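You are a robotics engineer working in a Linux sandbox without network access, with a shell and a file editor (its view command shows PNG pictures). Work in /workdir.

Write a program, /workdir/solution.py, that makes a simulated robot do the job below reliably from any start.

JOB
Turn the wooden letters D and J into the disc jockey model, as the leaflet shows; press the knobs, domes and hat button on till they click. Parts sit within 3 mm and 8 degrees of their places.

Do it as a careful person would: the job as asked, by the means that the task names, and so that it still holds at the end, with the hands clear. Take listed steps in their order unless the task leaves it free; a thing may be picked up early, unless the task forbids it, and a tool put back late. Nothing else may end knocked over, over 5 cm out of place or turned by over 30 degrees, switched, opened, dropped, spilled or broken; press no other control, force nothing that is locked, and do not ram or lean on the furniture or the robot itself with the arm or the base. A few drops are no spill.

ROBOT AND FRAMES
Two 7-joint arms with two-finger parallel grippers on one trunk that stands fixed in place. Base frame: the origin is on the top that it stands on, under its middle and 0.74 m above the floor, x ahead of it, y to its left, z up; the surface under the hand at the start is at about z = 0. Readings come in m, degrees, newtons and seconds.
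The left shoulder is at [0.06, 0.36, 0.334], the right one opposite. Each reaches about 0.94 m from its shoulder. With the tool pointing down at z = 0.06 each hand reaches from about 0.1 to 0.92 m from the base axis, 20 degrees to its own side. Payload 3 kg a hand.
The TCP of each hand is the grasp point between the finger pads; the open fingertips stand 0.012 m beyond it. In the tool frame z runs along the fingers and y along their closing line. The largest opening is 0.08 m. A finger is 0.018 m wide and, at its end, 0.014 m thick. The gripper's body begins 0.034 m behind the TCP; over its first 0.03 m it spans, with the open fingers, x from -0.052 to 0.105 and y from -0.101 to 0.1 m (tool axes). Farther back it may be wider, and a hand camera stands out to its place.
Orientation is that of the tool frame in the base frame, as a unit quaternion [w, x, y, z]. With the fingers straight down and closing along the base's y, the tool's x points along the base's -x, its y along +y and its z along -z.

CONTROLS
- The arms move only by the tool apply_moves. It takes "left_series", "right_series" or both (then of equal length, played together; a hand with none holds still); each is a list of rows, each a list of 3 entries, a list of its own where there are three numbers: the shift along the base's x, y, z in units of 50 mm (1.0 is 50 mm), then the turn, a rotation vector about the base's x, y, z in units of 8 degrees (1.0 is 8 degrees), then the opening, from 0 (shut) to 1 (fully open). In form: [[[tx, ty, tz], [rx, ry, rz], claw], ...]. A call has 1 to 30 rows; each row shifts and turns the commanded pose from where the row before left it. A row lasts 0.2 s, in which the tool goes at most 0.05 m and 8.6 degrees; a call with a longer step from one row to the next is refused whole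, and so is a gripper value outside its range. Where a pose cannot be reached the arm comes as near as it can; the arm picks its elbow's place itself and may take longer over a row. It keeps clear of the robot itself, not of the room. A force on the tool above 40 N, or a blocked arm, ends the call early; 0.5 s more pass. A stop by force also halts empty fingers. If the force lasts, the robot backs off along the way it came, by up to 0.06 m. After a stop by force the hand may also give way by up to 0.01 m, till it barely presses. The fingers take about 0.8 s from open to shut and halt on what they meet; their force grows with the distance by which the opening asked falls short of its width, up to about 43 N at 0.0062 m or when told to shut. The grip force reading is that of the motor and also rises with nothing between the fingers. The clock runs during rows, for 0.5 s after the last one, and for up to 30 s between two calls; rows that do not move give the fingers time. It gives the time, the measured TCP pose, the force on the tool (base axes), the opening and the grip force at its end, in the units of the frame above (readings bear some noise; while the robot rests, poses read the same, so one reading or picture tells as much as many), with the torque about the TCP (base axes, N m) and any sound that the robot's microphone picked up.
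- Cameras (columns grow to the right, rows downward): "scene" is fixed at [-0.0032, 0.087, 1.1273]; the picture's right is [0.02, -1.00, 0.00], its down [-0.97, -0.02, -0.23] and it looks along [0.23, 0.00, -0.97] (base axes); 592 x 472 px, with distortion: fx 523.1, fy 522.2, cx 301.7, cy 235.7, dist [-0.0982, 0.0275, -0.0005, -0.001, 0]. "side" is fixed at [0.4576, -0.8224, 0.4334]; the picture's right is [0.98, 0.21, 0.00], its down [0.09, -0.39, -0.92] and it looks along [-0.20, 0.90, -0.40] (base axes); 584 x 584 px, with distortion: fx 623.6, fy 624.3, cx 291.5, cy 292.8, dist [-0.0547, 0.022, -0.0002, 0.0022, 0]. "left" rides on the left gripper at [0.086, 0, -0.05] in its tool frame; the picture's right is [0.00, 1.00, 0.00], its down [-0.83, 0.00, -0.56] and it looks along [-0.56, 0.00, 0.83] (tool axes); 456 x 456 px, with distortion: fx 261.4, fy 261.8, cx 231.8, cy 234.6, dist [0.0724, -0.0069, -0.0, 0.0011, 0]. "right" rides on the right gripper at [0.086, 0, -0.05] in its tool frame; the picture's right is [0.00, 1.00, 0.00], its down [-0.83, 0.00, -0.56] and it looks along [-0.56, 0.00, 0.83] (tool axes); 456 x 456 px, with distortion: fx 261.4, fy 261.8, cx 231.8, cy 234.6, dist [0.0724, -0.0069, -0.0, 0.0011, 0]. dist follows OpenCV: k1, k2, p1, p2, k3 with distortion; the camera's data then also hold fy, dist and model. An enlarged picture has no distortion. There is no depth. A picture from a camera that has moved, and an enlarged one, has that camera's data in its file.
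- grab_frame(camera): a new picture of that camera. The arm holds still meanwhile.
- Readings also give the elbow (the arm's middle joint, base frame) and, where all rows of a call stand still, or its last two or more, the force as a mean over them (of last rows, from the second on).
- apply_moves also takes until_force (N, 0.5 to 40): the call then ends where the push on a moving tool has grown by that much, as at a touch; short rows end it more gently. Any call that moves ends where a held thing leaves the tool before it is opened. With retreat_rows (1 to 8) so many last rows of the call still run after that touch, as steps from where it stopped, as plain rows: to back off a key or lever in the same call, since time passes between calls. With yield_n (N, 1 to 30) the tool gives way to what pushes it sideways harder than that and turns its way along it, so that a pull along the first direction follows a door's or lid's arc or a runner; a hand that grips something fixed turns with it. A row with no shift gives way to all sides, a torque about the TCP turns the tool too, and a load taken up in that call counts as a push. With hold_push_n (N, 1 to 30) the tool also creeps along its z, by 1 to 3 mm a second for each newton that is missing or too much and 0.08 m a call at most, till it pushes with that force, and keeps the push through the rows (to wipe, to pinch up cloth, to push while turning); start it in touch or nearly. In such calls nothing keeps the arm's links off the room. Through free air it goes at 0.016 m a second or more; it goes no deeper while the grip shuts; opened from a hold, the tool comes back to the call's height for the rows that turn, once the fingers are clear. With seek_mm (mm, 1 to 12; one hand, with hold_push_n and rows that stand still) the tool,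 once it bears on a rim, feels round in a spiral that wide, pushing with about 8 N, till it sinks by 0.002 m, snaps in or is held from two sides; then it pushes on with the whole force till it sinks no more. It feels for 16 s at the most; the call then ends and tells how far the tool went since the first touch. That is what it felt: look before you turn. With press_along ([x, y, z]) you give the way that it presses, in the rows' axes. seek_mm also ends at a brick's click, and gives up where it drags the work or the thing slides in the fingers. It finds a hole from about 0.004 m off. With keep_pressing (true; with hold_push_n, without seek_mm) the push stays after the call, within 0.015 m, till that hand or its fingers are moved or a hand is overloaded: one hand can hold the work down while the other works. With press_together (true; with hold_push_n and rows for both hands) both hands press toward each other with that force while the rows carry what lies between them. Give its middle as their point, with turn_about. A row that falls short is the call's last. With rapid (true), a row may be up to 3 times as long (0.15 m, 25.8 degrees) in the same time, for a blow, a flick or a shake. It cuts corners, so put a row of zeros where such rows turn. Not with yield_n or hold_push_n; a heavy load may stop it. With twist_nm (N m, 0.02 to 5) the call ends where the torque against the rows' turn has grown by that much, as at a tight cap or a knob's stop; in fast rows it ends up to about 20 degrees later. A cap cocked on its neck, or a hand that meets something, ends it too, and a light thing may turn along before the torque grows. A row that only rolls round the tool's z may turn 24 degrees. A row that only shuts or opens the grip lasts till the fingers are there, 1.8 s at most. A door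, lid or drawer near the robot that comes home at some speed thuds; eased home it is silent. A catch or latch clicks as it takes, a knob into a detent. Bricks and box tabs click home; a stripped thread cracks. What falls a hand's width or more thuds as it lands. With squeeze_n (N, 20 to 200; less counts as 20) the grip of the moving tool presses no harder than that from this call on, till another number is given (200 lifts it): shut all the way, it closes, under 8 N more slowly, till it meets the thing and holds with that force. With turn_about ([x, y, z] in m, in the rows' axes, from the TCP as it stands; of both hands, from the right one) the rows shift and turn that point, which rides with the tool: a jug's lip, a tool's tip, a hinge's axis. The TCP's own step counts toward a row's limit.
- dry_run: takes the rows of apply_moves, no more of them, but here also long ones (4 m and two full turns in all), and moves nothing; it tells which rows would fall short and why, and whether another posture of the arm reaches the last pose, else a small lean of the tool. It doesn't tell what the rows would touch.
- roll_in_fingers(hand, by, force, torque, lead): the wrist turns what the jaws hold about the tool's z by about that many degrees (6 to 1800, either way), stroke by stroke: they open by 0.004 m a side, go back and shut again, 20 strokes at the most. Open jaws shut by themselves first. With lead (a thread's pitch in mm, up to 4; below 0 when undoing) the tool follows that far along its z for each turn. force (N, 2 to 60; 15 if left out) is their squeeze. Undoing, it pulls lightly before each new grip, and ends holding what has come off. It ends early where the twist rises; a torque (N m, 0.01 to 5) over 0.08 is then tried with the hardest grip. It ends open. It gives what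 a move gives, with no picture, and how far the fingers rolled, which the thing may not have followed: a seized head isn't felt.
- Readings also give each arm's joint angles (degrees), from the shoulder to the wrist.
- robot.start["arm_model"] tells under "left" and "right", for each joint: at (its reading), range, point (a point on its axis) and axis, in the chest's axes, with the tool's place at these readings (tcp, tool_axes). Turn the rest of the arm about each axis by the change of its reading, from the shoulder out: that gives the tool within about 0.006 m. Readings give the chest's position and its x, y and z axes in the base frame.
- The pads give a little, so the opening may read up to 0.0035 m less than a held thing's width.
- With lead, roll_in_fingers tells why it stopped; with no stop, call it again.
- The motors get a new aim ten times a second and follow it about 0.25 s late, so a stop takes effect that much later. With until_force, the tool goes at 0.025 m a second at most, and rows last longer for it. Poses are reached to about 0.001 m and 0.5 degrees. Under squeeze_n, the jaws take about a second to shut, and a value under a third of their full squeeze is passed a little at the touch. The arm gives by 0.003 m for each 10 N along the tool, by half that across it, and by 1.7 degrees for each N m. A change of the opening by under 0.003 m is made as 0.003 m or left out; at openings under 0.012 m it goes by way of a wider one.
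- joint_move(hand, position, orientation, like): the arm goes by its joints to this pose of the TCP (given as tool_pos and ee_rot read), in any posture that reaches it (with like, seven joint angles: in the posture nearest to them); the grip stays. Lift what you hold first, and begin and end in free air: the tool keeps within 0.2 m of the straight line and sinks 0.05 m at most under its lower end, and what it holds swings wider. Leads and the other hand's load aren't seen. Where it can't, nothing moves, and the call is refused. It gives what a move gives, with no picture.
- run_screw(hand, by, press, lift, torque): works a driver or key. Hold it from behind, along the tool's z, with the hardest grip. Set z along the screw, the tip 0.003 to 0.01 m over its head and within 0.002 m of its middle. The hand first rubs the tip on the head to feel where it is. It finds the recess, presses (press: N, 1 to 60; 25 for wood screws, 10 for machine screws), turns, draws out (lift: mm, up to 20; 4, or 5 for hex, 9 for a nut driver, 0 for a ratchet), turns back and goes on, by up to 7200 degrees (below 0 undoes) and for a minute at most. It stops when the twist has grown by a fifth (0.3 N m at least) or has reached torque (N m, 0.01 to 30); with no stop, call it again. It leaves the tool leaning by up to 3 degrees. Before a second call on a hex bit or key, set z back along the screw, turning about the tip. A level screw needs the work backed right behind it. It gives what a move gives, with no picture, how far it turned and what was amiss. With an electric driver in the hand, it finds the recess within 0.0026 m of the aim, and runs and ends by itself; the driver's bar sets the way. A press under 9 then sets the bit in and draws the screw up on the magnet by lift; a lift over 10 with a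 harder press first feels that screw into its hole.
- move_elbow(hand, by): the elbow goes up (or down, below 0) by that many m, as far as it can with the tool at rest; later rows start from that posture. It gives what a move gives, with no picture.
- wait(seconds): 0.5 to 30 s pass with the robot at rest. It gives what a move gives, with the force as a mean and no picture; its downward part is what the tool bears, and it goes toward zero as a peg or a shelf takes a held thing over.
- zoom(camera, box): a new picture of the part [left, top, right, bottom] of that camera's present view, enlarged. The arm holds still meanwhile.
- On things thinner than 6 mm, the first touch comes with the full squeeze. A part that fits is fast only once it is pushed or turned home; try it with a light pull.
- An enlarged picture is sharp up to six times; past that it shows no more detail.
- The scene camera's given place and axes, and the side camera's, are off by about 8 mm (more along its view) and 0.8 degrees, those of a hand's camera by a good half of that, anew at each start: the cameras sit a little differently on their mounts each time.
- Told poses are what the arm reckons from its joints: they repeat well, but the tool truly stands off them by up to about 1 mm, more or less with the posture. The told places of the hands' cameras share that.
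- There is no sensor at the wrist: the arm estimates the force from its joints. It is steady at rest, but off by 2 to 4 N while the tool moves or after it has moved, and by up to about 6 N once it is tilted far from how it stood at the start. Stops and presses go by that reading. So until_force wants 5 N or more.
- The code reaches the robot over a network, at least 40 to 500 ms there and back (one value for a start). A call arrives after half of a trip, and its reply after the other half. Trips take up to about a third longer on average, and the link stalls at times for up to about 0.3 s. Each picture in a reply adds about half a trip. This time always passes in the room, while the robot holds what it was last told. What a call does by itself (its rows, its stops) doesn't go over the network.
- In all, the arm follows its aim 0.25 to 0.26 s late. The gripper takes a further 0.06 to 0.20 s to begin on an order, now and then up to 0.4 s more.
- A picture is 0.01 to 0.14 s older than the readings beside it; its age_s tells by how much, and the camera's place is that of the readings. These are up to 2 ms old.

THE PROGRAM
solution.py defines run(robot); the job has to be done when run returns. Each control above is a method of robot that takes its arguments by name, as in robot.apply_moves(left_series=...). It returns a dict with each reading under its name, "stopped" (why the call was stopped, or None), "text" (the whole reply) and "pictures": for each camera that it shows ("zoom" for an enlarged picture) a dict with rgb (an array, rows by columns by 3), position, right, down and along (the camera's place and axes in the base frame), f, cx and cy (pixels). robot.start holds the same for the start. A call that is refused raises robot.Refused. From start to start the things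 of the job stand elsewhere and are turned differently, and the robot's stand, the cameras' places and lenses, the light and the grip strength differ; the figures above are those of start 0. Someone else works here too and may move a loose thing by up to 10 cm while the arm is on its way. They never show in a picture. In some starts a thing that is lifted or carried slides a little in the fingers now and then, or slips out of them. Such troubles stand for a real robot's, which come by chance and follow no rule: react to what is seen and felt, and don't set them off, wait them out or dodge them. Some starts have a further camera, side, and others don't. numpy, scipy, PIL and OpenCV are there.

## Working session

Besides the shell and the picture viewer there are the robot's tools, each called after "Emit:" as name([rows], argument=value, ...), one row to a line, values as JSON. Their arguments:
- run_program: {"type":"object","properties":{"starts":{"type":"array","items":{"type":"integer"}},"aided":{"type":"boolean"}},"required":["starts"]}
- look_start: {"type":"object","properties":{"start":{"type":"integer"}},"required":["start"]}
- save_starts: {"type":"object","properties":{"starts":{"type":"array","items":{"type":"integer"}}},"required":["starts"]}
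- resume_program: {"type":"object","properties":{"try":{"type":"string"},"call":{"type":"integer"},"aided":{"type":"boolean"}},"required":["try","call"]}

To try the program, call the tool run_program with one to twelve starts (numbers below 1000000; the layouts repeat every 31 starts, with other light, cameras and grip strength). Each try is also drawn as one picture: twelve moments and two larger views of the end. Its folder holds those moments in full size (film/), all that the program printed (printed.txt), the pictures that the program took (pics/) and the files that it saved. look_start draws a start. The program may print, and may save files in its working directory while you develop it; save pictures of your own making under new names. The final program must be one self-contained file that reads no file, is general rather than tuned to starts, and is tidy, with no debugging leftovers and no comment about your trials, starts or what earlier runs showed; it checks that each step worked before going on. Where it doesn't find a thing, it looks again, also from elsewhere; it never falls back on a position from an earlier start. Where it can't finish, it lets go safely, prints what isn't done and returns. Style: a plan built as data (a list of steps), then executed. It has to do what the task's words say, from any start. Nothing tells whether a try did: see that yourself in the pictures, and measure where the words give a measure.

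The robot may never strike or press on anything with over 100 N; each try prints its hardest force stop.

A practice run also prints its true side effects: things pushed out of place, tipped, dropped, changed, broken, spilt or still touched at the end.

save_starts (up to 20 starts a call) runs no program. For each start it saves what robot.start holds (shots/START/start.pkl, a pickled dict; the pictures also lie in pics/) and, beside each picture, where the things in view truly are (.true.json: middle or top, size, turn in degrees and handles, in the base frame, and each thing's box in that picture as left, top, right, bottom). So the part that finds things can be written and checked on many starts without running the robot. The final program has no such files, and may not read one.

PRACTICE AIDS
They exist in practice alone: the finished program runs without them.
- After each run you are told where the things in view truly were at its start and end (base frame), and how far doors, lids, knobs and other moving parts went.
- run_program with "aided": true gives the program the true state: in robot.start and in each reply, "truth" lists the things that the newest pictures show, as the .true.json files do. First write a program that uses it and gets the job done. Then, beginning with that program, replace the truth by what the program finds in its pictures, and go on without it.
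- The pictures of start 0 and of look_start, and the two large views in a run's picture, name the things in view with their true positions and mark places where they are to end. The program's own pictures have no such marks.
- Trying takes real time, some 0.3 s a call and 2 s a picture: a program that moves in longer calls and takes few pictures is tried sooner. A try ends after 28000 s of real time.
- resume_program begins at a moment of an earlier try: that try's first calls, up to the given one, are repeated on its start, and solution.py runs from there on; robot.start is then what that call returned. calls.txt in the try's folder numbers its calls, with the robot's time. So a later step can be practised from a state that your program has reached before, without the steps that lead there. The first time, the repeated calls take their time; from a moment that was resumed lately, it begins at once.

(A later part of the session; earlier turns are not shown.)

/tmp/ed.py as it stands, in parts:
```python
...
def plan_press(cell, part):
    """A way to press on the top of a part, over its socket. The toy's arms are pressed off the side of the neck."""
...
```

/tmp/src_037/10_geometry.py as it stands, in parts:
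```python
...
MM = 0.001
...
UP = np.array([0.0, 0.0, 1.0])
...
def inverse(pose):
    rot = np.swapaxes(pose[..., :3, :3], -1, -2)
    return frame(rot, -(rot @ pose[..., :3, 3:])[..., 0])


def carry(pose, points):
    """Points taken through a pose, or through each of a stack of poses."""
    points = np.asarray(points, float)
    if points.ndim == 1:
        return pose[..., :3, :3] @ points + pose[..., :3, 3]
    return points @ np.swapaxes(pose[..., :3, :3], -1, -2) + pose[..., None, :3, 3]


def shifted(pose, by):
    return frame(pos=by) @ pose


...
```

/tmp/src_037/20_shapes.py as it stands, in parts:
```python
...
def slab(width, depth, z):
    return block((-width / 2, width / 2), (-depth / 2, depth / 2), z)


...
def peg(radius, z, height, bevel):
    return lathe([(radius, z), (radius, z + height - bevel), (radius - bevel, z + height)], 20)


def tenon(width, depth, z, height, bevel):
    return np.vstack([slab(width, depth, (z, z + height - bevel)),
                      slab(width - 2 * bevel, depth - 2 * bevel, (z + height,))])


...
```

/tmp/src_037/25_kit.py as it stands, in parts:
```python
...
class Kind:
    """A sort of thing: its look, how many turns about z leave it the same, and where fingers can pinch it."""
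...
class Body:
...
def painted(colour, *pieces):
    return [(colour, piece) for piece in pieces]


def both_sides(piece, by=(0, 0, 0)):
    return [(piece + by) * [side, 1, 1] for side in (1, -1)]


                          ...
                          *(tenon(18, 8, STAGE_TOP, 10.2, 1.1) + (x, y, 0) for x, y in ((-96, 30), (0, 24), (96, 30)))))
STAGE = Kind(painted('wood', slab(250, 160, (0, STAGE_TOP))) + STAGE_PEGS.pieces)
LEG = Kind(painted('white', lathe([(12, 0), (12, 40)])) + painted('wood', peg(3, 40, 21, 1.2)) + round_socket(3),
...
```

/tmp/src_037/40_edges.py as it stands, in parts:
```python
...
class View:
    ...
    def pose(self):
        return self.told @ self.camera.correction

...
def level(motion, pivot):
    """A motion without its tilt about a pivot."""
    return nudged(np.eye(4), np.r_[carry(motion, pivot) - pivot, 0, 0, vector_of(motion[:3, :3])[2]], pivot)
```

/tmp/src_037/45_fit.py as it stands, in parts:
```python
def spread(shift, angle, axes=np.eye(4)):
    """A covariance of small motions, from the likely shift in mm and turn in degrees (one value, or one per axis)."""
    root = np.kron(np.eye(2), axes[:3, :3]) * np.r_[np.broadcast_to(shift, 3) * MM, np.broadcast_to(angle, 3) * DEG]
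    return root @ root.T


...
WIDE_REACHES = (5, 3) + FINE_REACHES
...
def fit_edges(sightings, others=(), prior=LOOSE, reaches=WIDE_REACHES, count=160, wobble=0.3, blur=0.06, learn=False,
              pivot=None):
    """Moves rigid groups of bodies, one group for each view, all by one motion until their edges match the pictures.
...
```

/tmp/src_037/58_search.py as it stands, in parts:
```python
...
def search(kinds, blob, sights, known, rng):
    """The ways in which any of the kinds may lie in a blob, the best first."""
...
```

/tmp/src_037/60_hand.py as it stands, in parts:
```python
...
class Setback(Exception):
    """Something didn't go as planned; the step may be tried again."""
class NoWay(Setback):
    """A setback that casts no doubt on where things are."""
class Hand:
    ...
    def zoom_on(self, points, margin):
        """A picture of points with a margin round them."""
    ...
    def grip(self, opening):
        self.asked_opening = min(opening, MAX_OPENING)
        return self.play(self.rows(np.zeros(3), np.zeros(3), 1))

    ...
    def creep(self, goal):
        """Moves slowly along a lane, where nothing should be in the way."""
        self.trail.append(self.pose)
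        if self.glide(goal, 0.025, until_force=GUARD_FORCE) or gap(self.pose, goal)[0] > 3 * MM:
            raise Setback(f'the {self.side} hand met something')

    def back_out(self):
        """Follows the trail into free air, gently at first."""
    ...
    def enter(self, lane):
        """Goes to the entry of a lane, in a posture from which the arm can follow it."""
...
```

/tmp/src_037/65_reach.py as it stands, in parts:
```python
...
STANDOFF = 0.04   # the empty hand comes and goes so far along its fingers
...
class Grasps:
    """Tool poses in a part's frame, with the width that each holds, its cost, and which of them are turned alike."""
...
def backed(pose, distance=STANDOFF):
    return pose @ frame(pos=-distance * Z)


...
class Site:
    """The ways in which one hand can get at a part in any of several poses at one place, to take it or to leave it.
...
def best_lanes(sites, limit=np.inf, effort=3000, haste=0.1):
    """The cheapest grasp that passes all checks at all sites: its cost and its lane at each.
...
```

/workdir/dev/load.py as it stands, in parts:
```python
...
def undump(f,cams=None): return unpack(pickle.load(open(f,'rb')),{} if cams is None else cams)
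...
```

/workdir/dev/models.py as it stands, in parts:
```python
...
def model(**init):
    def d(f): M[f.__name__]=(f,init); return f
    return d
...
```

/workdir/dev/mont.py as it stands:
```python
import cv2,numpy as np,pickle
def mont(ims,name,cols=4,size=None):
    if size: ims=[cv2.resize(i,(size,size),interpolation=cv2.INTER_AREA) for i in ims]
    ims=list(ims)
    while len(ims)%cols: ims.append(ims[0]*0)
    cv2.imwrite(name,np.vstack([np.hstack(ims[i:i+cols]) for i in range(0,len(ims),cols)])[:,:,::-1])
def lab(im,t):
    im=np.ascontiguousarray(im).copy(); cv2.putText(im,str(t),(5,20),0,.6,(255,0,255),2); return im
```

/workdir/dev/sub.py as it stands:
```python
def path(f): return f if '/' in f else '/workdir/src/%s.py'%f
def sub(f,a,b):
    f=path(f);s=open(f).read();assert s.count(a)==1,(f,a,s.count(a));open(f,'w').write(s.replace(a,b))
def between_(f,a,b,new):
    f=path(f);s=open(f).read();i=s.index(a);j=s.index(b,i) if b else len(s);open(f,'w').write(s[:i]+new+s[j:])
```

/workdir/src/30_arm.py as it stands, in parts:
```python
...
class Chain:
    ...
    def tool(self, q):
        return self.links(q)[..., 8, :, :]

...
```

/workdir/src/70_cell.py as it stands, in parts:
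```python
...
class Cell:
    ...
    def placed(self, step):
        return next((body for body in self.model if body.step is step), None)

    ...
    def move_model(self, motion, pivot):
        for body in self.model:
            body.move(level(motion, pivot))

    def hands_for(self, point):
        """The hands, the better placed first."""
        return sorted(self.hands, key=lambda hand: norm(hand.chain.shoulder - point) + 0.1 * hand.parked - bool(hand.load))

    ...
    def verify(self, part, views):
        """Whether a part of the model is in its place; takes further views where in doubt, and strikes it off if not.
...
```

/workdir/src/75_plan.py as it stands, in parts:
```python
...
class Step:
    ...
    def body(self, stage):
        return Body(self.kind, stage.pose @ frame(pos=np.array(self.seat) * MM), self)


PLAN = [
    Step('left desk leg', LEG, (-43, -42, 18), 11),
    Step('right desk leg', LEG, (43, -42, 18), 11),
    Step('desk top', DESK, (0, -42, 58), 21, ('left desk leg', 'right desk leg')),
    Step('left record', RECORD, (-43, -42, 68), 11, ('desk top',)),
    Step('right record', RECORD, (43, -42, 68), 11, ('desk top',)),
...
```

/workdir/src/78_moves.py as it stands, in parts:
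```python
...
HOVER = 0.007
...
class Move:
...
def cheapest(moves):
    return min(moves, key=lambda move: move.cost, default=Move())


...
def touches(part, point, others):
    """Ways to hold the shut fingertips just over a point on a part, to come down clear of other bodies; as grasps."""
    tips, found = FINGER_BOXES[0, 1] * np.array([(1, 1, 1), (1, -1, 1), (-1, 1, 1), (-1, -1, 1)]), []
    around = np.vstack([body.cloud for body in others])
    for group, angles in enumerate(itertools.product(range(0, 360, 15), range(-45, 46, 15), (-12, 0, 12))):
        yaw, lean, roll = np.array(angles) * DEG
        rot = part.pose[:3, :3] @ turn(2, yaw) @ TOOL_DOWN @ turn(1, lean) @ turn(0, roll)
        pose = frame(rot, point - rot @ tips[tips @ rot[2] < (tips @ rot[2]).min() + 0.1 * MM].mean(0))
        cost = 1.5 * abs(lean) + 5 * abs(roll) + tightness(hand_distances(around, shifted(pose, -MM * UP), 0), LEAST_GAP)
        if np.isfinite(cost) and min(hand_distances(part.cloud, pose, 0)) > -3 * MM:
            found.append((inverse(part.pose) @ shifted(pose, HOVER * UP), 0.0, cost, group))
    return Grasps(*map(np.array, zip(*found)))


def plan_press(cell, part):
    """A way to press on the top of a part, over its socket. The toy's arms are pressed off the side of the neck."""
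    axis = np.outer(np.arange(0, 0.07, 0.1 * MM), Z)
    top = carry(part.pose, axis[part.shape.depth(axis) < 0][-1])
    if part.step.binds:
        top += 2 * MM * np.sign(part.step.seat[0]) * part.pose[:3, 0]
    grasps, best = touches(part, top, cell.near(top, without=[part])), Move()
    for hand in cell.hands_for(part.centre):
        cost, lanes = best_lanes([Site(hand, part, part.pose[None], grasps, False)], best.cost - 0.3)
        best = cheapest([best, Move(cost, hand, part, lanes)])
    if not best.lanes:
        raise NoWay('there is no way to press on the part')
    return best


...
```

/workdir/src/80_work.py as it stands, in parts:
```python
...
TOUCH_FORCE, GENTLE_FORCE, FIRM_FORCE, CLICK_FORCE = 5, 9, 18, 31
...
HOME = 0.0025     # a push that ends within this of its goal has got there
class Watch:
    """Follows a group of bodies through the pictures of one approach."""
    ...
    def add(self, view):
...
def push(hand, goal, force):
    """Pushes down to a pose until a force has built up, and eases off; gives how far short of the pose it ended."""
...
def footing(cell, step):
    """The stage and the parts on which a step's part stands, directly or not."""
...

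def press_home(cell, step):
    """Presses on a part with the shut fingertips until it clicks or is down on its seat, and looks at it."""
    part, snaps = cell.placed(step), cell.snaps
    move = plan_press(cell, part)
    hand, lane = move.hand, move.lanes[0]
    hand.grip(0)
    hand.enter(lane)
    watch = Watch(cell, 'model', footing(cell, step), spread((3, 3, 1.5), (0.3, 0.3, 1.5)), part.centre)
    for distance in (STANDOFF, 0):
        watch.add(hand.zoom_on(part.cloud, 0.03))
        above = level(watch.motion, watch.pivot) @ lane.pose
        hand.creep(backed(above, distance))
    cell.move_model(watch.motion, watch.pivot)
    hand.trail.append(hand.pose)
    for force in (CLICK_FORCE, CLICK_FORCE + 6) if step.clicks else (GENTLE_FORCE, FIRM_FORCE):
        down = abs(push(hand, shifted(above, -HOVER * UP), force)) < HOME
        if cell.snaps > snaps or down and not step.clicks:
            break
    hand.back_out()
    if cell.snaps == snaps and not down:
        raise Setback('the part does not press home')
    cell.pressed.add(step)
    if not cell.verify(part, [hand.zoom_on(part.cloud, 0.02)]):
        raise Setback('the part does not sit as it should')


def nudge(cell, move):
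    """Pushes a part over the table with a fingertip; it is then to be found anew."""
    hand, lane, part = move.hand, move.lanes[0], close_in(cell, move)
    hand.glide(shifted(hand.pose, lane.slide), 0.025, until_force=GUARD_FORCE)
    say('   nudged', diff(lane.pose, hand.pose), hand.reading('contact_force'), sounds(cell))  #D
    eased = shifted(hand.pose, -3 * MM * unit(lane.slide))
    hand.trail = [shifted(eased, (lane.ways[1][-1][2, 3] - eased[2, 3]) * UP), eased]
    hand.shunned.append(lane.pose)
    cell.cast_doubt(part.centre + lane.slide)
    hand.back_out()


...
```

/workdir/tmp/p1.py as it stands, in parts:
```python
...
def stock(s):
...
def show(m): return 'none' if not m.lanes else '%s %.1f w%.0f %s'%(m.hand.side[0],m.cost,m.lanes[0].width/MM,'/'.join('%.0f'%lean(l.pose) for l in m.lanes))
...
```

```bash
cd /workdir; cat dev/off.py | head -40; python - <<'E'
import sys;sys.path.insert(0,'dev')
from mont import *
import glob
fs=[sorted(glob.glob('runs/037_start49/ov/%s*.jpg'%k))[-1] for k in ('0611','0613','0615','0652','0654','0656')]
ims=[lab(cv2.resize(cv2.imread(f)[...,::-1],(560,560)),f[-12:]) for f in fs]
mont(ims,'tmp/a.png',3)
E
```

```text
"""offline helper: from off import *  (all of src + hooks)"""
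import sys;sys.path.insert(0,'/workdir/dev')
import load
from load import *
_s=open('/workdir/dev/hooks.py').read().replace("KINDS={k:v for k,v in globals().items() if isinstance(v,Kind)}","")
exec(_s,vars(load))
from load import *
```

View /workdir/tmp/a.png

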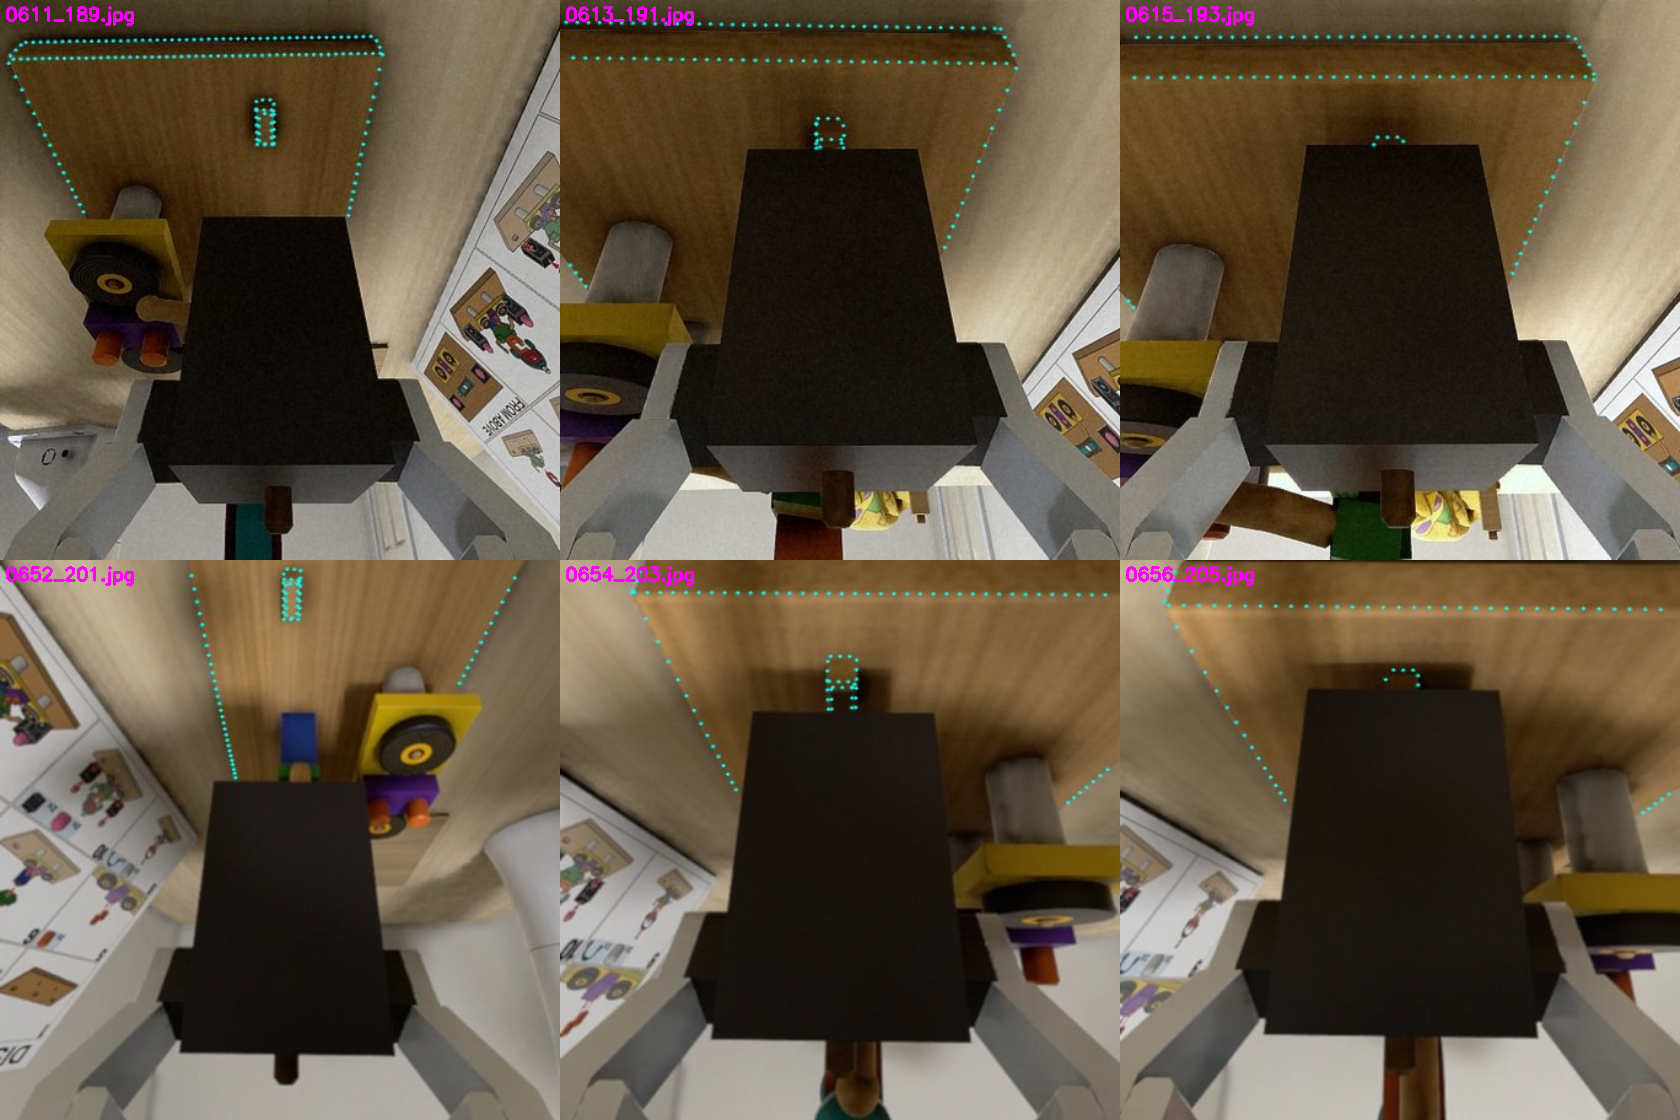

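```bash
cd /workdir; sed -n 1,60p src/20_shapes.py; cat src/45_fit.py; cat dev/ovm.py | head -20; grep -n "def undump" -A22 dev/load.py dev/*.py | head -40
```

```text
# ----------------------------------------------------------------------------
# Shapes: unions of convex pieces, given in millimetres
# ----------------------------------------------------------------------------

CREASE = 36 * DEG


def block(x, y, z):
    return np.array(list(itertools.product(x, y, z)), float)


def slab(width, depth, z):
    return block((-width / 2, width / 2), (-depth / 2, depth / 2), z)


def prism(outline, depth):
    """An outline in x and z, drawn out along y."""
    return np.array([(x, y, z) for x, z in outline for y in (-depth / 2, depth / 2)], float)


def band(outer, inner, depth):
    """The prisms between two lines that run side by side."""
    return [prism([outer[i], outer[i + 1], inner[i + 1], inner[i]], depth) for i in range(len(outer) - 1)]


def arc(centre, radii, degrees):
    angles = np.asarray(degrees) * DEG
    return list(np.c_[np.cos(angles), np.sin(angles)] * radii + centre)


def lathe(profile, sides=32):
    """A profile of (radius, z) turned about z."""
    return np.vstack([turn(2, np.arange(sides) * 2 * np.pi / sides) @ [r, 0, z] for r, z in profile])


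def peg(radius, z, height, bevel):
    return lathe([(radius, z), (radius, z + height - bevel), (radius - bevel, z + height)], 20)


def tenon(width, depth, z, height, bevel):
    return np.vstack([slab(width, depth, (z, z + height - bevel)),
                      slab(width - 2 * bevel, depth - 2 * bevel, (z + height,))])


def patch(radius, z, layer=1):
    """A round mark on a level face: above it, or below it for a negative layer."""
    return lathe([(radius, z), (radius, z + 0.03 * layer)], 24)


def upright(points, y):
    """Level marks stood up on the face at y, so that their y becomes z."""
    return np.c_[points[:, 0], y + np.sign(y) * points[:, 2], points[:, 1]]


def limb(path, radius):
    """A bent rod with mitred joints."""
    path = np.asarray(path, float)
    ways = unit(np.diff(path, axis=0))
    ring = lathe([(radius, 0)], 20) @ rot_onto(UP, ways[0]).T + path[0]

def spread(shift, angle, axes=np.eye(4)):
    """A covariance of small motions, from the likely shift in mm and turn in degrees (one value, or one per axis)."""
    root = np.kron(np.eye(2), axes[:3, :3]) * np.r_[np.broadcast_to(shift, 3) * MM, np.broadcast_to(angle, 3) * DEG]
    return root @ root.T


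LOOSE = spread(15, 20)
FINE_REACHES = (1.5, 0.8, 0.4)
WIDE_REACHES = (5, 3) + FINE_REACHES


@dataclass
class Fit:
    motion: np.ndarray      # takes the bodies from where they were thought to be to where they show
    covariance: np.ndarray
    support: np.ndarray     # per view, the millimetres of edge that were found and that were sought
    lesson: tuple           # the camera's correction and its covariance after this fit

    @property
    def share(self):
        return self.support[:, 0].sum() / max(self.support[:, 1].sum(), 1e-6)

    @property
    def last_share(self):
        return self.support[-1, 0] / max(self.support[-1, 1], 1e-6)

    def refutes(self, least_share):
        """Whether the last view should show enough of the bodies to tell, and doesn't."""
        return self.support[-1, 1] > 30 and self.last_share < least_share

    @property
    def evidence(self):
        found, sought = self.support.sum(0)
        return found - 0.8 * (sought - found)


def fit_edges(sightings, others=(), prior=LOOSE, reaches=WIDE_REACHES, count=160, wobble=0.3, blur=0.06, learn=False,
              pivot=None):
    """Moves rigid groups of bodies, one group for each view, all by one motion until their edges match the pictures.

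    Each view may be off by a wobble of its own, and each edge by a blur (in mm, like the reaches of the search).
    With learn, the mount of the camera that took all the views is estimated along with it.
    """
    camera = sightings[0][0].camera
    correction = camera.correction
    pivot = sightings[0][1][0].centre if pivot is None else pivot
    size = 12 + 3 * len(sightings)
    stiffness = np.diag(np.full(size, (wobble * MM) ** -2))
    stiffness[:6, :6] = np.linalg.inv(prior)
    stiffness[6:12, 6:12] = np.linalg.inv(camera.covariance)
    state = np.zeros(size)
    for reach in reaches:
        motion = nudged(np.eye(4), state[:6], pivot)
        rows, support = [], np.zeros((len(sightings), 2))
        for index, (view, bodies) in enumerate(sightings):
            own = slice(12 + 3 * index, 15 + 3 * index)
            group = [body.moved(shifted(motion, state[own])) for body in bodies]
            found = [(body, visible_edges(view, body, [b for b in group if b is not body] + list(others), count))
                     for body in group]
            edges = Edges(*(np.concatenate([getattr(e, name) for _, e in found]) for name in vars(found[0][1])))
            if len(edges.share) < 4:
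                continue
            points = np.vstack([carry(body.pose, e.points(body.shape)) for body, e in found])
            pixels, depth = view.project(points)
            scale = view.focal[0] * MM / np.median(depth)
            offsets, clarity = match_edges(view, edges, pixels, max(2.5, reach * scale))
            jacobian = np.zeros((len(points), size))
            jacobian[:, :6] = motion_jacobian(view, points, edges.across, pivot + state[:3])
            jacobian[:, own] = jacobian[:, :3]
            if learn:
                by_eye = -motion_jacobian(view, points, edges.across, view.eye)
                jacobian[:, 6:12] = (by_eye.reshape(-1, 3) @ view.pose[:3, :3]).reshape(-1, 6)
            noise = max(0.7, max(blur, reach / 4) * scale)
            rows.append((jacobian / noise, (offsets + jacobian @ state) / noise,
                         clarity * edges.weight * min(1, 30 / len(points))))
            close = np.abs(offsets) < max(1.5, 0.3 * scale)
            worth = edges.weight * edges.length / scale
            support[index] = worth @ (close * np.minimum(1, 2 * clarity)), worth.sum()
        information = stiffness
        if rows:
            jacobian, wanted, weight = map(np.concatenate, zip(*rows))
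            for width, power in ((3, 1), (2, 1), (1.5, 1), (1.5, 2), (1.5, 2)):
                trust = weight / (1 + ((wanted - jacobian @ state) / width) ** 2) ** power
                information = stiffness + jacobian.T @ (jacobian * trust[:, None])
                state = np.linalg.solve(information, jacobian.T @ (trust * wanted))
        camera.correction = correction @ frame(rot_of(state[9:12]), state[6:9])
    covariance = np.linalg.inv(information)
    lesson, camera.correction = (camera.correction, covariance[6:12, 6:12]), correction
    return Fit(nudged(np.eye(4), state[:6], pivot), covariance[:6, :6], support, lesson)
"""python dev/ovm.py run_dir first last [cols] [size] -> tmp/a.png"""
import sys,glob,os;sys.path.insert(0,'/workdir/dev')
from mont import *
d,a,b=sys.argv[1],int(sys.argv[2]),int(sys.argv[3]);cols=int(sys.argv[4]) if len(sys.argv)>4 else 4;size=int(sys.argv[5]) if len(sys.argv)>5 else 380
fs=sorted([f for f in glob.glob(f'/workdir/runs/{d}/ov/*.jpg') if a<=int(os.path.basename(f)[:4])<=b],key=lambda f:int(f.split('_')[-1][:-4]))
mont([lab(cv2.resize(cv2.imread(f)[...,::-1],(size,size),interpolation=cv2.INTER_AREA),os.path.basename(f)[:-4]) for f in fs],'/workdir/tmp/a.png',min(cols,len(fs)))
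dev/load.py:54:def undump(f,cams=None): return unpack(pickle.load(open(f,'rb')),{} if cams is None else cams)
dev/load.py-55-def overlay(v,bodies,others=(),scale=1,col=(0,255,255),n=300):
dev/load.py-56-    im=cv2.resize(np.clip(v.rgb,0,255).astype('u1'),None,fx=scale,fy=scale,interpolation=cv2.INTER_CUBIC)
dev/load.py-57-    for b in bodies:
dev/load.py-58-        e=visible_edges(v,b,[o for o in list(bodies)+list(others) if o is not b],n)
dev/load.py-59-        for p in v.project(carry(b.pose,e.points(b.shape)))[0]: cv2.circle(im,tuple(np.round(((p+.5)*scale-.5)*8).astype(int)),7*scale,(255,0,0) if b.kind is HEADPHONES else col,-1,cv2.LINE_AA,3)
dev/load.py-60-    return im
dev/load.py-61-def survey(s,run='009'):
dev/load.py-62-    d=undump(f'{_d}/../runs/{run}_start{s}/survey.pkl');V=d['views']
dev/load.py-63-    if run=='009':
dev/load.py-64-      for cam in (V[0].camera,V[-1].camera):
dev/load.py-65-        W=[]
dev/load.py-66-        for v in V:
dev/load.py-67-            if v.camera is cam:
dev/load.py-68-                for f in v.riders[:2]:
dev/load.py-69-                    p,z=v.project(carry(f.pose,np.array([[11,20,-22],[10,17,-16]])*MM));ok=v.holds(p)
dev/load.py-70-                    if ok.any(): W.append(v.sample(p[ok][:,None],2)[:,0])
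dev/load.py-71-        W=np.vstack(W);W=W[W.max(1)<245];w=np.median(W/W.mean(1,keepdims=True),0);cam.gain=(1/w).astype('f4')
dev/load.py-72-
dev/load.py-73-    return d
dev/load.py-74-LPAL=np.array([(255,0,0),(255,130,0),(255,255,0),(0,200,0),(0,220,220),(0,0,255),(140,0,220),(255,130,200),(255,255,255),(0,0,0),(120,105,90),(128,128,128),(50,50,50),(60,60,90)],'u1')
dev/load.py-75-TN={'toy speaker':SPEAKER,'desk leg':LEG,'toy record':RECORD,'desk top':DESK,'mixer block':MIXER,'trouser block':TROUSERS,'shirt block':SHIRT,'reaching arm':REACHING_ARM,'raised arm':RAISED_ARM,'j-shaped head':HEAD,'d-shaped hat':HAT,'toy headphones':HEADPHONES,'mixer knob':KNOB,'model stage':STAGE}
dev/load.py-76-def desc(b):
--
dev/load.py:54:def undump(f,cams=None): return unpack(pickle.load(open(f,'rb')),{} if cams is None else cams)
dev/load.py-55-def overlay(v,bodies,others=(),scale=1,col=(0,255,255),n=300):
dev/load.py-56-    im=cv2.resize(np.clip(v.rgb,0,255).astype('u1'),None,fx=scale,fy=scale,interpolation=cv2.INTER_CUBIC)
dev/load.py-57-    for b in bodies:
dev/load.py-58-        e=visible_edges(v,b,[o for o in list(bodies)+list(others) if o is not b],n)
dev/load.py-59-        for p in v.project(carry(b.pose,e.points(b.shape)))[0]: cv2.circle(im,tuple(np.round(((p+.5)*scale-.5)*8).astype(int)),7*scale,(255,0,0) if b.kind is HEADPHONES else col,-1,cv2.LINE_AA,3)
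dev/load.py-60-    return im
dev/load.py-61-def survey(s,run='009'):
dev/load.py-62-    d=undump(f'{_d}/../runs/{run}_start{s}/survey.pkl');V=d['views']
dev/load.py-63-    if run=='009':
dev/load.py-64-      for cam in (V[0].camera,V[-1].camera):
dev/load.py-65-        W=[]
dev/load.py-66-        for v in V:
dev/load.py-67-            if v.camera is cam:
dev/load.py-68-                for f in v.riders[:2]:
dev/load.py-69-                    p,z=v.project(carry(f.pose,np.array([[11,20,-22],[10,17,-16]])*MM));ok=v.holds(p)
```

```bash
cd /workdir; cat > tmp/z1.py <<'E'
import sys;sys.path.insert(0,'/workdir/dev')
from off import *
import re,collections
seqs=[]
for d in sorted(glob.glob('/workdir/runs/037_start*'))[::2]:
    cur=None;calls=[]
    for l in open(d+'/log.txt'):
        m=re.search(r'== (.*) \d+$',l)
        if m: cur=m[1];calls=[]
        if cur and any(k in cur for k in('leg','trous','speaker')):
            if ' miss ' in l: calls=[]
            if ' watch ' in l: calls.append(int(l.split('|')[3].split(']')[0]))
            if ' push 9' in l and len(calls)>=3:
                short=float(re.search(r'(True|False) \[(.*?)\]',l)[2].split()[2])
                seqs.append((cur.split()[-1],d,calls[-3:],short));calls=[]
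def variant(dx,c,cb,h=18,th=10.2):
    pts=np.vstack([slab(250-2*dx,160-2*dx,(cb,h-c)),slab(250-2*dx-2*c,160-2*dx-2*c,(h,)),slab(250-2*dx-2*cb,160-2*dx-2*cb,(0,))])
    return Kind(painted('wood',pts)+painted('wood', *both_sides(peg(3, 18, 11, 1), (43, -42, 0)),*(tenon(18, 8, 18, th, 1.1) + (x, y, 0) for x, y in ((-96, 30), (0, 24), (96, 30)))))
V={a:variant(*eval(a)) for a in sys.argv[1:]}
res=collections.defaultdict(list)
for name,d,calls,short in seqs:
    D=[undump(sorted(glob.glob(d+'/ov/%04d_*.pkl'%k),key=lambda f:int(f.split('_')[-1][:-4]))[-1]) for k in calls]
    b=D[-1]['bodies'][0]
    if b.kind is not STAGE: continue
    res[name,'logged'].append((b.pose[2,3]/MM,short if short<4 else np.nan))
    for a,K in V.items():
        p=level(b.pose,b.centre) if 0 else b.pose.copy()
        st=Body(K,p);piv=(D[-1]['view'].tool[:3,3]*[1,1,0])+.018*UP
        f=fit_edges([(x['view'],[st]) for x in D],D[-1]['others'],spread((3,3,3),(.3,.3,1.5)),WIDE_REACHES[1:],300,pivot=piv)
        res[name,a].append(((carry(f.motion@p,carry(inverse(p),piv*[1,1,0]+p[2,3]*UP)))[2]/MM,f.share))
for k,v in sorted(res.items()): v=np.array(v);print(k,len(v),'z %.2f sd %.2f  share/short %.3f'%(v[:,0].mean(),v[:,0].std(),np.nanmean(v[:,1])))
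E
time python tmp/z1.py 0,0,0 0.5,0,0 1,0,0 0,1,0 0,1,1 0,1.5,1.5 0,0,0,18,9 2>&1 | tail -30
```

```text
('leg', '0,0,0') 12 z -0.39 sd 0.84  share/short 0.907
('leg', '0,0,0,18,9') 12 z -0.44 sd 0.94  share/short 0.880
('leg', '0,1,0') 12 z 0.32 sd 0.71  share/short 0.848
('leg', '0,1,1') 12 z 0.35 sd 0.66  share/short 0.853
('leg', '0,1.5,1.5') 12 z 0.56 sd 0.59  share/short 0.814
('leg', '0.5,0,0') 12 z 0.34 sd 0.79  share/short 0.915
('leg', '1,0,0') 12 z 1.03 sd 0.83  share/short 0.914
('leg', 'logged') 12 z -0.38 sd 0.71  share/short -0.429
('speaker', '0,0,0') 12 z -1.02 sd 0.60  share/short 0.874
('speaker', '0,0,0,18,9') 12 z -1.05 sd 0.59  share/short 0.862
('speaker', '0,1,0') 12 z 0.08 sd 0.59  share/short 0.808
('speaker', '0,1,1') 12 z 0.05 sd 0.61  share/short 0.820
('speaker', '0,1.5,1.5') 12 z 0.48 sd 0.78  share/short 0.756
('speaker', '0.5,0,0') 12 z -0.30 sd 0.60  share/short 0.858
('speaker', '1,0,0') 12 z 0.47 sd 0.69  share/short 0.850
('speaker', 'logged') 12 z -0.97 sd 0.56  share/short 1.910
('trousers', '0,0,0') 6 z -0.37 sd 0.67  share/short 0.913
('trousers', '0,0,0,18,9') 6 z -0.60 sd 0.56  share/short 0.832
('trousers', '0,1,0') 6 z 0.36 sd 0.62  share/short 0.894
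('trousers', '0,1,1') 6 z 0.36 sd 0.63  share/short 0.897
('trousers', '0,1.5,1.5') 6 z 0.95 sd 1.09  share/short 0.873
('trousers', '0.5,0,0') 6 z 0.16 sd 0.36  share/short 0.915
('trousers', '1,0,0') 6 z 0.65 sd 0.43  share/short 0.909
('trousers', 'logged') 6 z -0.42 sd 0.45  share/short 1.084
real	0m9.597s
user	0m9.174s
sys	0m0.167s
```

```bash
cd /workdir; sed -i 's/^def variant(dx,c,cb,h=18,th=10.2):/def variant(dx,c,cb,h=18,th=10.2,taper=0):/; s/^    return Kind(painted(.wood.,pts)/    if taper: pts=np.vstack([slab(250,160,(0,)),slab(250-2*taper,160-2*taper,(h,))])\n&/' tmp/z1.py; python tmp/z1.py 0,0,0 0.7,0,0 0,0,0,18,10.2,0.7 0,0,0,18,10.2,0.9 0,0,0,18,10.5,0.7 | tail -18
```

```text
('leg', '0,0,0') 12 z -0.39 sd 0.84  share/short 0.907
('leg', '0,0,0,18,10.2,0.7') 12 z 0.38 sd 0.70  share/short 0.899
('leg', '0,0,0,18,10.2,0.9') 12 z 0.64 sd 0.68  share/short 0.882
('leg', '0,0,0,18,10.5,0.7') 12 z 0.27 sd 0.64  share/short 0.893
('leg', '0.7,0,0') 12 z 0.63 sd 0.80  share/short 0.917
('leg', 'logged') 12 z -0.38 sd 0.71  share/short -0.429
('speaker', '0,0,0') 12 z -1.02 sd 0.60  share/short 0.874
('speaker', '0,0,0,18,10.2,0.7') 12 z 0.04 sd 0.54  share/short 0.832
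('speaker', '0,0,0,18,10.2,0.9') 12 z 0.28 sd 0.61  share/short 0.823
('speaker', '0,0,0,18,10.5,0.7') 12 z 0.01 sd 0.54  share/short 0.826
('speaker', '0.7,0,0') 12 z 0.02 sd 0.55  share/short 0.851
('speaker', 'logged') 12 z -0.97 sd 0.56  share/short 1.910
('trousers', '0,0,0') 6 z -0.37 sd 0.67  share/short 0.913
('trousers', '0,0,0,18,10.2,0.7') 6 z 0.33 sd 0.33  share/short 0.918
('trousers', '0,0,0,18,10.2,0.9') 6 z 0.59 sd 0.41  share/short 0.915
('trousers', '0,0,0,18,10.5,0.7') 6 z 0.30 sd 0.39  share/short 0.904
('trousers', '0.7,0,0') 6 z 0.33 sd 0.33  share/short 0.920
('trousers', 'logged') 6 z -0.42 sd 0.45  share/short 1.084
```

```bash
cd /workdir; sed -i 's/slab(250, 160, (0, STAGE_TOP))/slab(248.8, 158.8, (0, STAGE_TOP))/' src/25_kit.py; cat > tmp/p14.py <<'E'
import sys;sys.path.insert(0,'/workdir/tmp')
from p1 import *
for s in map(int,sys.argv[1:]):
    c=stock(s);out=[];t0=time.time()
    def tryit(name):
        st=next(x for x in PLAN if x.name==name)
        try: m=plan_press(c,c.placed(st));return show(m)
        except NoWay: return 'NONE'
    for st in PLAN:
        P=[b for b in c.loose if b.kind is st.kind]
        if P: c.loose.remove(P[0])
        c.model.append(st.body(c.model[0]))
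        if st.binds or st.clicks: out.append(st.name[:3]+st.name.split()[-1][0]+' '+tryit(st.name))
    out+=['end '+tryit(n) for n in('reaching arm','raised arm')]
    print(s,' | '.join(o.replace(' w0','') for o in out),'%.0fs'%(time.time()-t0),flush=True)
E
(python tmp/p14.py $(seq 0 2 30) > /tmp/a.txt 2>&1 &) ; python tmp/p14.py $(seq 1 2 29) > /tmp/b.txt 2>&1; sleep 20; cat /tmp/a.txt /tmp/b.txt
```

```text
Traceback (most recent call last):
  File "/workdir/tmp/p14.py", line 14, in <module>
    out+=['end '+tryit(n) for n in('reaching arm','raised arm')]
                 ~~~~~^^^
  File "/workdir/tmp/p14.py", line 7, in tryit
    try: m=plan_press(c,c.placed(st));return show(m)
           ~~~~~~~~~~^^^^^^^^^^^^^^^^
  File "/workdir/dev/../src/78_moves.py", line 180, in plan_press
    grasps, best = touches(part, top, cell.near(top, without=[part])), Move()
                   ~~~~~~~^^^^^^^^^^^^^^^^^^^^^^^^^^^^^^^^^^^^^^^^^^^
  File "/workdir/dev/../src/78_moves.py", line 171, in touches
    return Grasps(*map(np.array, zip(*found)))
TypeError: Grasps.__init__() missing 4 required positional arguments: 'poses', 'widths', 'costs', and 'groups'
Traceback (most recent call last):
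  File "/workdir/tmp/p14.py", line 14, in <module>
    out+=['end '+tryit(n) for n in('reaching arm','raised arm')]
                 ~~~~~^^^
  File "/workdir/tmp/p14.py", line 7, in tryit
    try: m=plan_press(c,c.placed(st));return show(m)
           ~~~~~~~~~~^^^^^^^^^^^^^^^^
  File "/workdir/dev/../src/78_moves.py", line 180, in plan_press
    grasps, best = touches(part, top, cell.near(top, without=[part])), Move()
                   ~~~~~~~^^^^^^^^^^^^^^^^^^^^^^^^^^^^^^^^^^^^^^^^^^^
  File "/workdir/dev/../src/78_moves.py", line 171, in touches
    return Grasps(*map(np.array, zip(*found)))
TypeError: Grasps.__init__() missing 4 required positional arguments: 'poses', 'widths', 'costs', and 'groups'
```

```bash
cd /workdir; cat > /tmp/ed.py <<'E'
from sub import *
sub('78_moves',"range(0, 360, 15), range(-45, 46, 15), (-12, 0, 12))):\n        yaw, lean, roll","range(0, 360, 15), range(-75, 76, 15), (-12, 0, 12))):\n        yaw, lean, roll")
sub('78_moves',"""cost, group))
    return Grasps(*map(np.array, zip(*found)))


def plan_press""","""cost, group))
    return found and Grasps(*map(np.array, zip(*found)))


def plan_press""")
sub('78_moves',"""    for hand in cell.hands_for(part.centre):
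        cost, lanes = best_lanes([Site(hand, part, part.pose[None], grasps, False)], best.cost - 0.3)
        best = cheapest([best, Move(cost, hand, part, lanes)])
    if not best.lanes:
        raise NoWay('there is no way to press on the part')
    return best""","""    for hand in cell.hands_for(part.centre) if grasps else ():
        cost, lanes = best_lanes([Site(hand, part, part.pose[None], grasps, False)], best.cost - 0.3)
        best = cheapest([best, Move(cost, hand, part, lanes)])
    return best""")
between_('80_work',"def press_home(","def nudge(",'''def press(cell, move):
    """Presses on a part with the shut fingertips until it clicks or is down on its seat; gives a picture of it after."""
    hand, lane, step, snaps = move.hand, move.lanes[0], move.part.step, cell.snaps
    hand.grip(0)
    hand.enter(lane)
    watch = Watch(cell, 'model', footing(cell, step), spread((3, 3, 1.5), (0.3, 0.3, 1.5)), move.part.centre)
    for distance in (STANDOFF, 0):
        watch.add(hand.zoom_on(move.part.cloud, 0.03))
        above = level(watch.motion, watch.pivot) @ lane.pose
        hand.creep(backed(above, distance))
    cell.move_model(watch.motion, watch.pivot)
    hand.trail.append(hand.pose)
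    for force in (CLICK_FORCE, CLICK_FORCE + 6) if step.clicks else (GENTLE_FORCE, FIRM_FORCE):
        down = abs(push(hand, shifted(above, -HOVER * UP), force)) < HOME
        if cell.snaps > snaps or down and not step.clicks:
            break
    hand.back_out()
    if cell.snaps == snaps and not down:
        raise Setback('the part does not press home')
    return hand.zoom_on(move.part.cloud, 0.02)


def press_home(cell, part):
    """Presses a part home and checks it. One that needn't click is only checked if the fingers can't get at it."""
    move = plan_press(cell, part)
    if not move.lanes and part.step.clicks:
        raise NoWay('there is no way to press on the part')
    views = [press(cell, move)] if move.lanes else []
    cell.pressed.add(part.step)
    if not cell.verify(part, views):
        raise Setback('the part does not sit as it should')


''')
sub('90_run',"press_home(cell, step)","press_home(cell, cell.placed(step))")
E
PYTHONPATH=dev python /tmp/ed.py; (python tmp/p14.py $(seq 0 2 30) > /tmp/a.txt 2>&1 &) ; python tmp/p14.py $(seq 1 2 29) > /tmp/b.txt 2>&1; sleep 25; cat /tmp/a.txt /tmp/b.txt
```

```text
0 reak l 0.3 0 | frok l 0.3 0 | reaa r 0.4 0 | raia r 0.3 0 | hatb l 0.3 0 | lefd r 0.1 0 | rigd r 0.1 0 | end none | end none 9s
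2 reak l 0.4 0 | frok r 0.1 0 | reaa l 0.5 0 | raia r 0.3 0 | hatb l 0.1 0 | lefd r 0.1 0 | rigd l 0.2 0 | end none | end none 7s
4 reak l 0.1 0 | frok l 0.1 0 | reaa r 0.6 0 | raia l 0.3 0 | hatb r 0.1 0 | lefd l 0.1 0 | rigd l 0.4 0 | end none | end none 7s
6 reak r 0.1 0 | frok r 0.1 0 | reaa r 0.3 0 | raia l 0.5 0 | hatb r 0.1 0 | lefd r 0.4 0 | rigd l 0.1 0 | end none | end none 7s
8 reak r 0.1 0 | frok r 0.3 0 | reaa r 0.6 0 | raia r 0.3 0 | hatb r 0.1 0 | lefd l 0.9 15 | rigd l 0.2 0 | end none | end none 7s
10 reak l 0.2 0 | frok l 0.1 0 | reaa l 0.3 0 | raia l 0.3 0 | hatb l 0.2 0 | lefd l 0.2 0 | rigd l 0.3 0 | end none | end none 6s
12 reak r 0.1 0 | frok l 0.3 0 | reaa l 0.4 0 | raia r 0.3 0 | hatb l 0.1 0 | lefd r 0.1 0 | rigd l 0.1 0 | end none | end none 6s
14 reak l 0.3 0 | frok r 0.1 0 | reaa l 0.5 0 | raia r 0.3 0 | hatb l 0.0 0 | lefd l 0.3 0 | rigd l 0.2 0 | end none | end none 6s
16 reak l 0.2 0 | frok l 0.2 0 | reaa r 0.3 0 | raia r 0.5 0 | hatb l 0.2 0 | lefd l 0.7 15 | rigd r 0.1 0 | end none | end none 6s
18 reak l 0.3 0 | frok r 0.1 0 | reaa l 0.3 0 | raia r 0.2 0 | hatb l 0.1 0 | lefd l 0.3 0 | rigd l 0.1 0 | end none | end none 6s
20 reak l 0.3 0 | frok l 0.4 0 | reaa l 0.5 0 | raia r 0.3 0 | hatb l 0.1 0 | lefd r 0.1 0 | rigd l 0.1 0 | end none | end none 7s
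22 reak l 0.1 0 | frok l 0.1 0 | reaa l 0.3 0 | raia r 0.4 0 | hatb r 0.1 0 | lefd l 0.1 0 | rigd r 0.4 0 | end none | end none 7s
24 reak l 0.1 0 | frok r 0.2 0 | reaa l 0.3 0 | raia r 1.0 0 | hatb r 0.1 0 | lefd l 0.1 0 | rigd r 0.2 0 | end none | end none 7s
26 reak l 0.4 0 | frok r 0.1 0 | reaa l 1.2 0 | raia r 0.6 0 | hatb l 0.1 0 | lefd l 0.2 0 | rigd l 0.2 0 | end none | end none 7s
28 reak r 0.1 0 | frok r 0.1 0 | reaa l 0.4 0 | raia l 0.5 0 | hatb l 0.1 0 | lefd l 0.2 0 | rigd r 0.1 0 | end none | end none 8s
30 reak r 0.1 0 | frok r 0.3 0 | reaa l 1.0 15 | raia r 0.3 0 | hatb l 0.2 0 | lefd l 0.7 15 | rigd l 0.1 0 | end none | end none 7s
1 reak l 0.1 0 | frok l 0.1 0 | reaa l 0.3 0 | raia r 0.4 0 | hatb r 0.1 0 | lefd l 0.1 0 | rigd l 0.1 0 | end none | end none 9s
3 reak r 0.1 0 | frok r 0.2 0 | reaa l 0.2 0 | raia r 0.3 0 | hatb l 0.1 0 | lefd l 0.4 0 | rigd l 0.1 0 | end none | end none 7s
5 reak r 0.1 0 | frok r 0.1 0 | reaa l 0.6 0 | raia r 0.3 0 | hatb l 0.1 0 | lefd r 0.1 0 | rigd l 0.1 0 | end none | end none 8s
7 reak r 0.1 0 | frok r 0.2 0 | reaa l 0.3 0 | raia l 0.6 0 | hatb r 0.1 0 | lefd l 0.1 0 | rigd r 0.2 0 | end none | end none 7s
9 reak l 0.1 0 | frok l 0.1 0 | reaa l 0.3 0 | raia r 0.4 0 | hatb r 0.1 0 | lefd l 0.1 0 | rigd l 0.1 0 | end none | end none 7s
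11 reak l 0.1 0 | frok l 0.1 0 | reaa l 0.3 0 | raia l 0.7 0 | hatb r 0.1 0 | lefd l 0.1 0 | rigd r 0.3 0 | end none | end none 6s
13 reak l 0.2 0 | frok l 0.3 0 | reaa r 0.3 0 | raia l 0.4 0 | hatb l 0.1 0 | lefd r 0.2 0 | rigd r 0.1 0 | end none | end none 6s
15 reak r 0.1 0 | frok r 0.1 0 | reaa l 0.5 0 | raia r 0.3 0 | hatb l 0.1 0 | lefd l 0.4 0 | rigd l 0.2 0 | end none | end none 6s
17 reak r 0.4 0 | frok r 0.6 0 | reaa r 0.4 0 | raia r 0.3 0 | hatb r 0.1 0 | lefd l 0.2 0 | rigd r 0.1 0 | end none | end none 8s
19 reak l 0.1 0 | frok l 0.1 0 | reaa l 0.3 0 | raia r 0.5 0 | hatb r 0.2 0 | lefd l 0.1 0 | rigd r 0.2 0 | end none | end none 8s
21 reak l 0.2 0 | frok l 0.2 0 | reaa l 0.9 15 | raia r 0.3 0 | hatb l 0.1 0 | lefd l 0.2 0 | rigd l 0.2 0 | end none | end none 7s
23 reak l 0.4 0 | frok r 0.1 0 | reaa l 0.5 0 | raia r 0.3 0 | hatb l 0.1 0 | lefd r 0.1 0 | rigd l 0.2 0 | end none | end none 7s
25 reak l 0.3 0 | frok l 0.3 0 | reaa r 0.5 0 | raia r 0.2 0 | hatb l 0.1 0 | lefd r 0.1 0 | rigd l 0.1 0 | end none | end none 7s
27 reak l 0.1 0 | frok l 0.1 0 | reaa r 0.3 0 | raia l 0.5 0 | hatb l 0.1 0 | lefd l 0.2 0 | rigd l 0.2 0 | end none | end none 7s
29 reak r 0.1 0 | frok l 0.2 0 | reaa l 0.8 15 | raia r 0.3 0 | hatb l 0.1 0 | lefd l 0.3 0 | rigd l 0.2 0 | end none | end none 7s
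```

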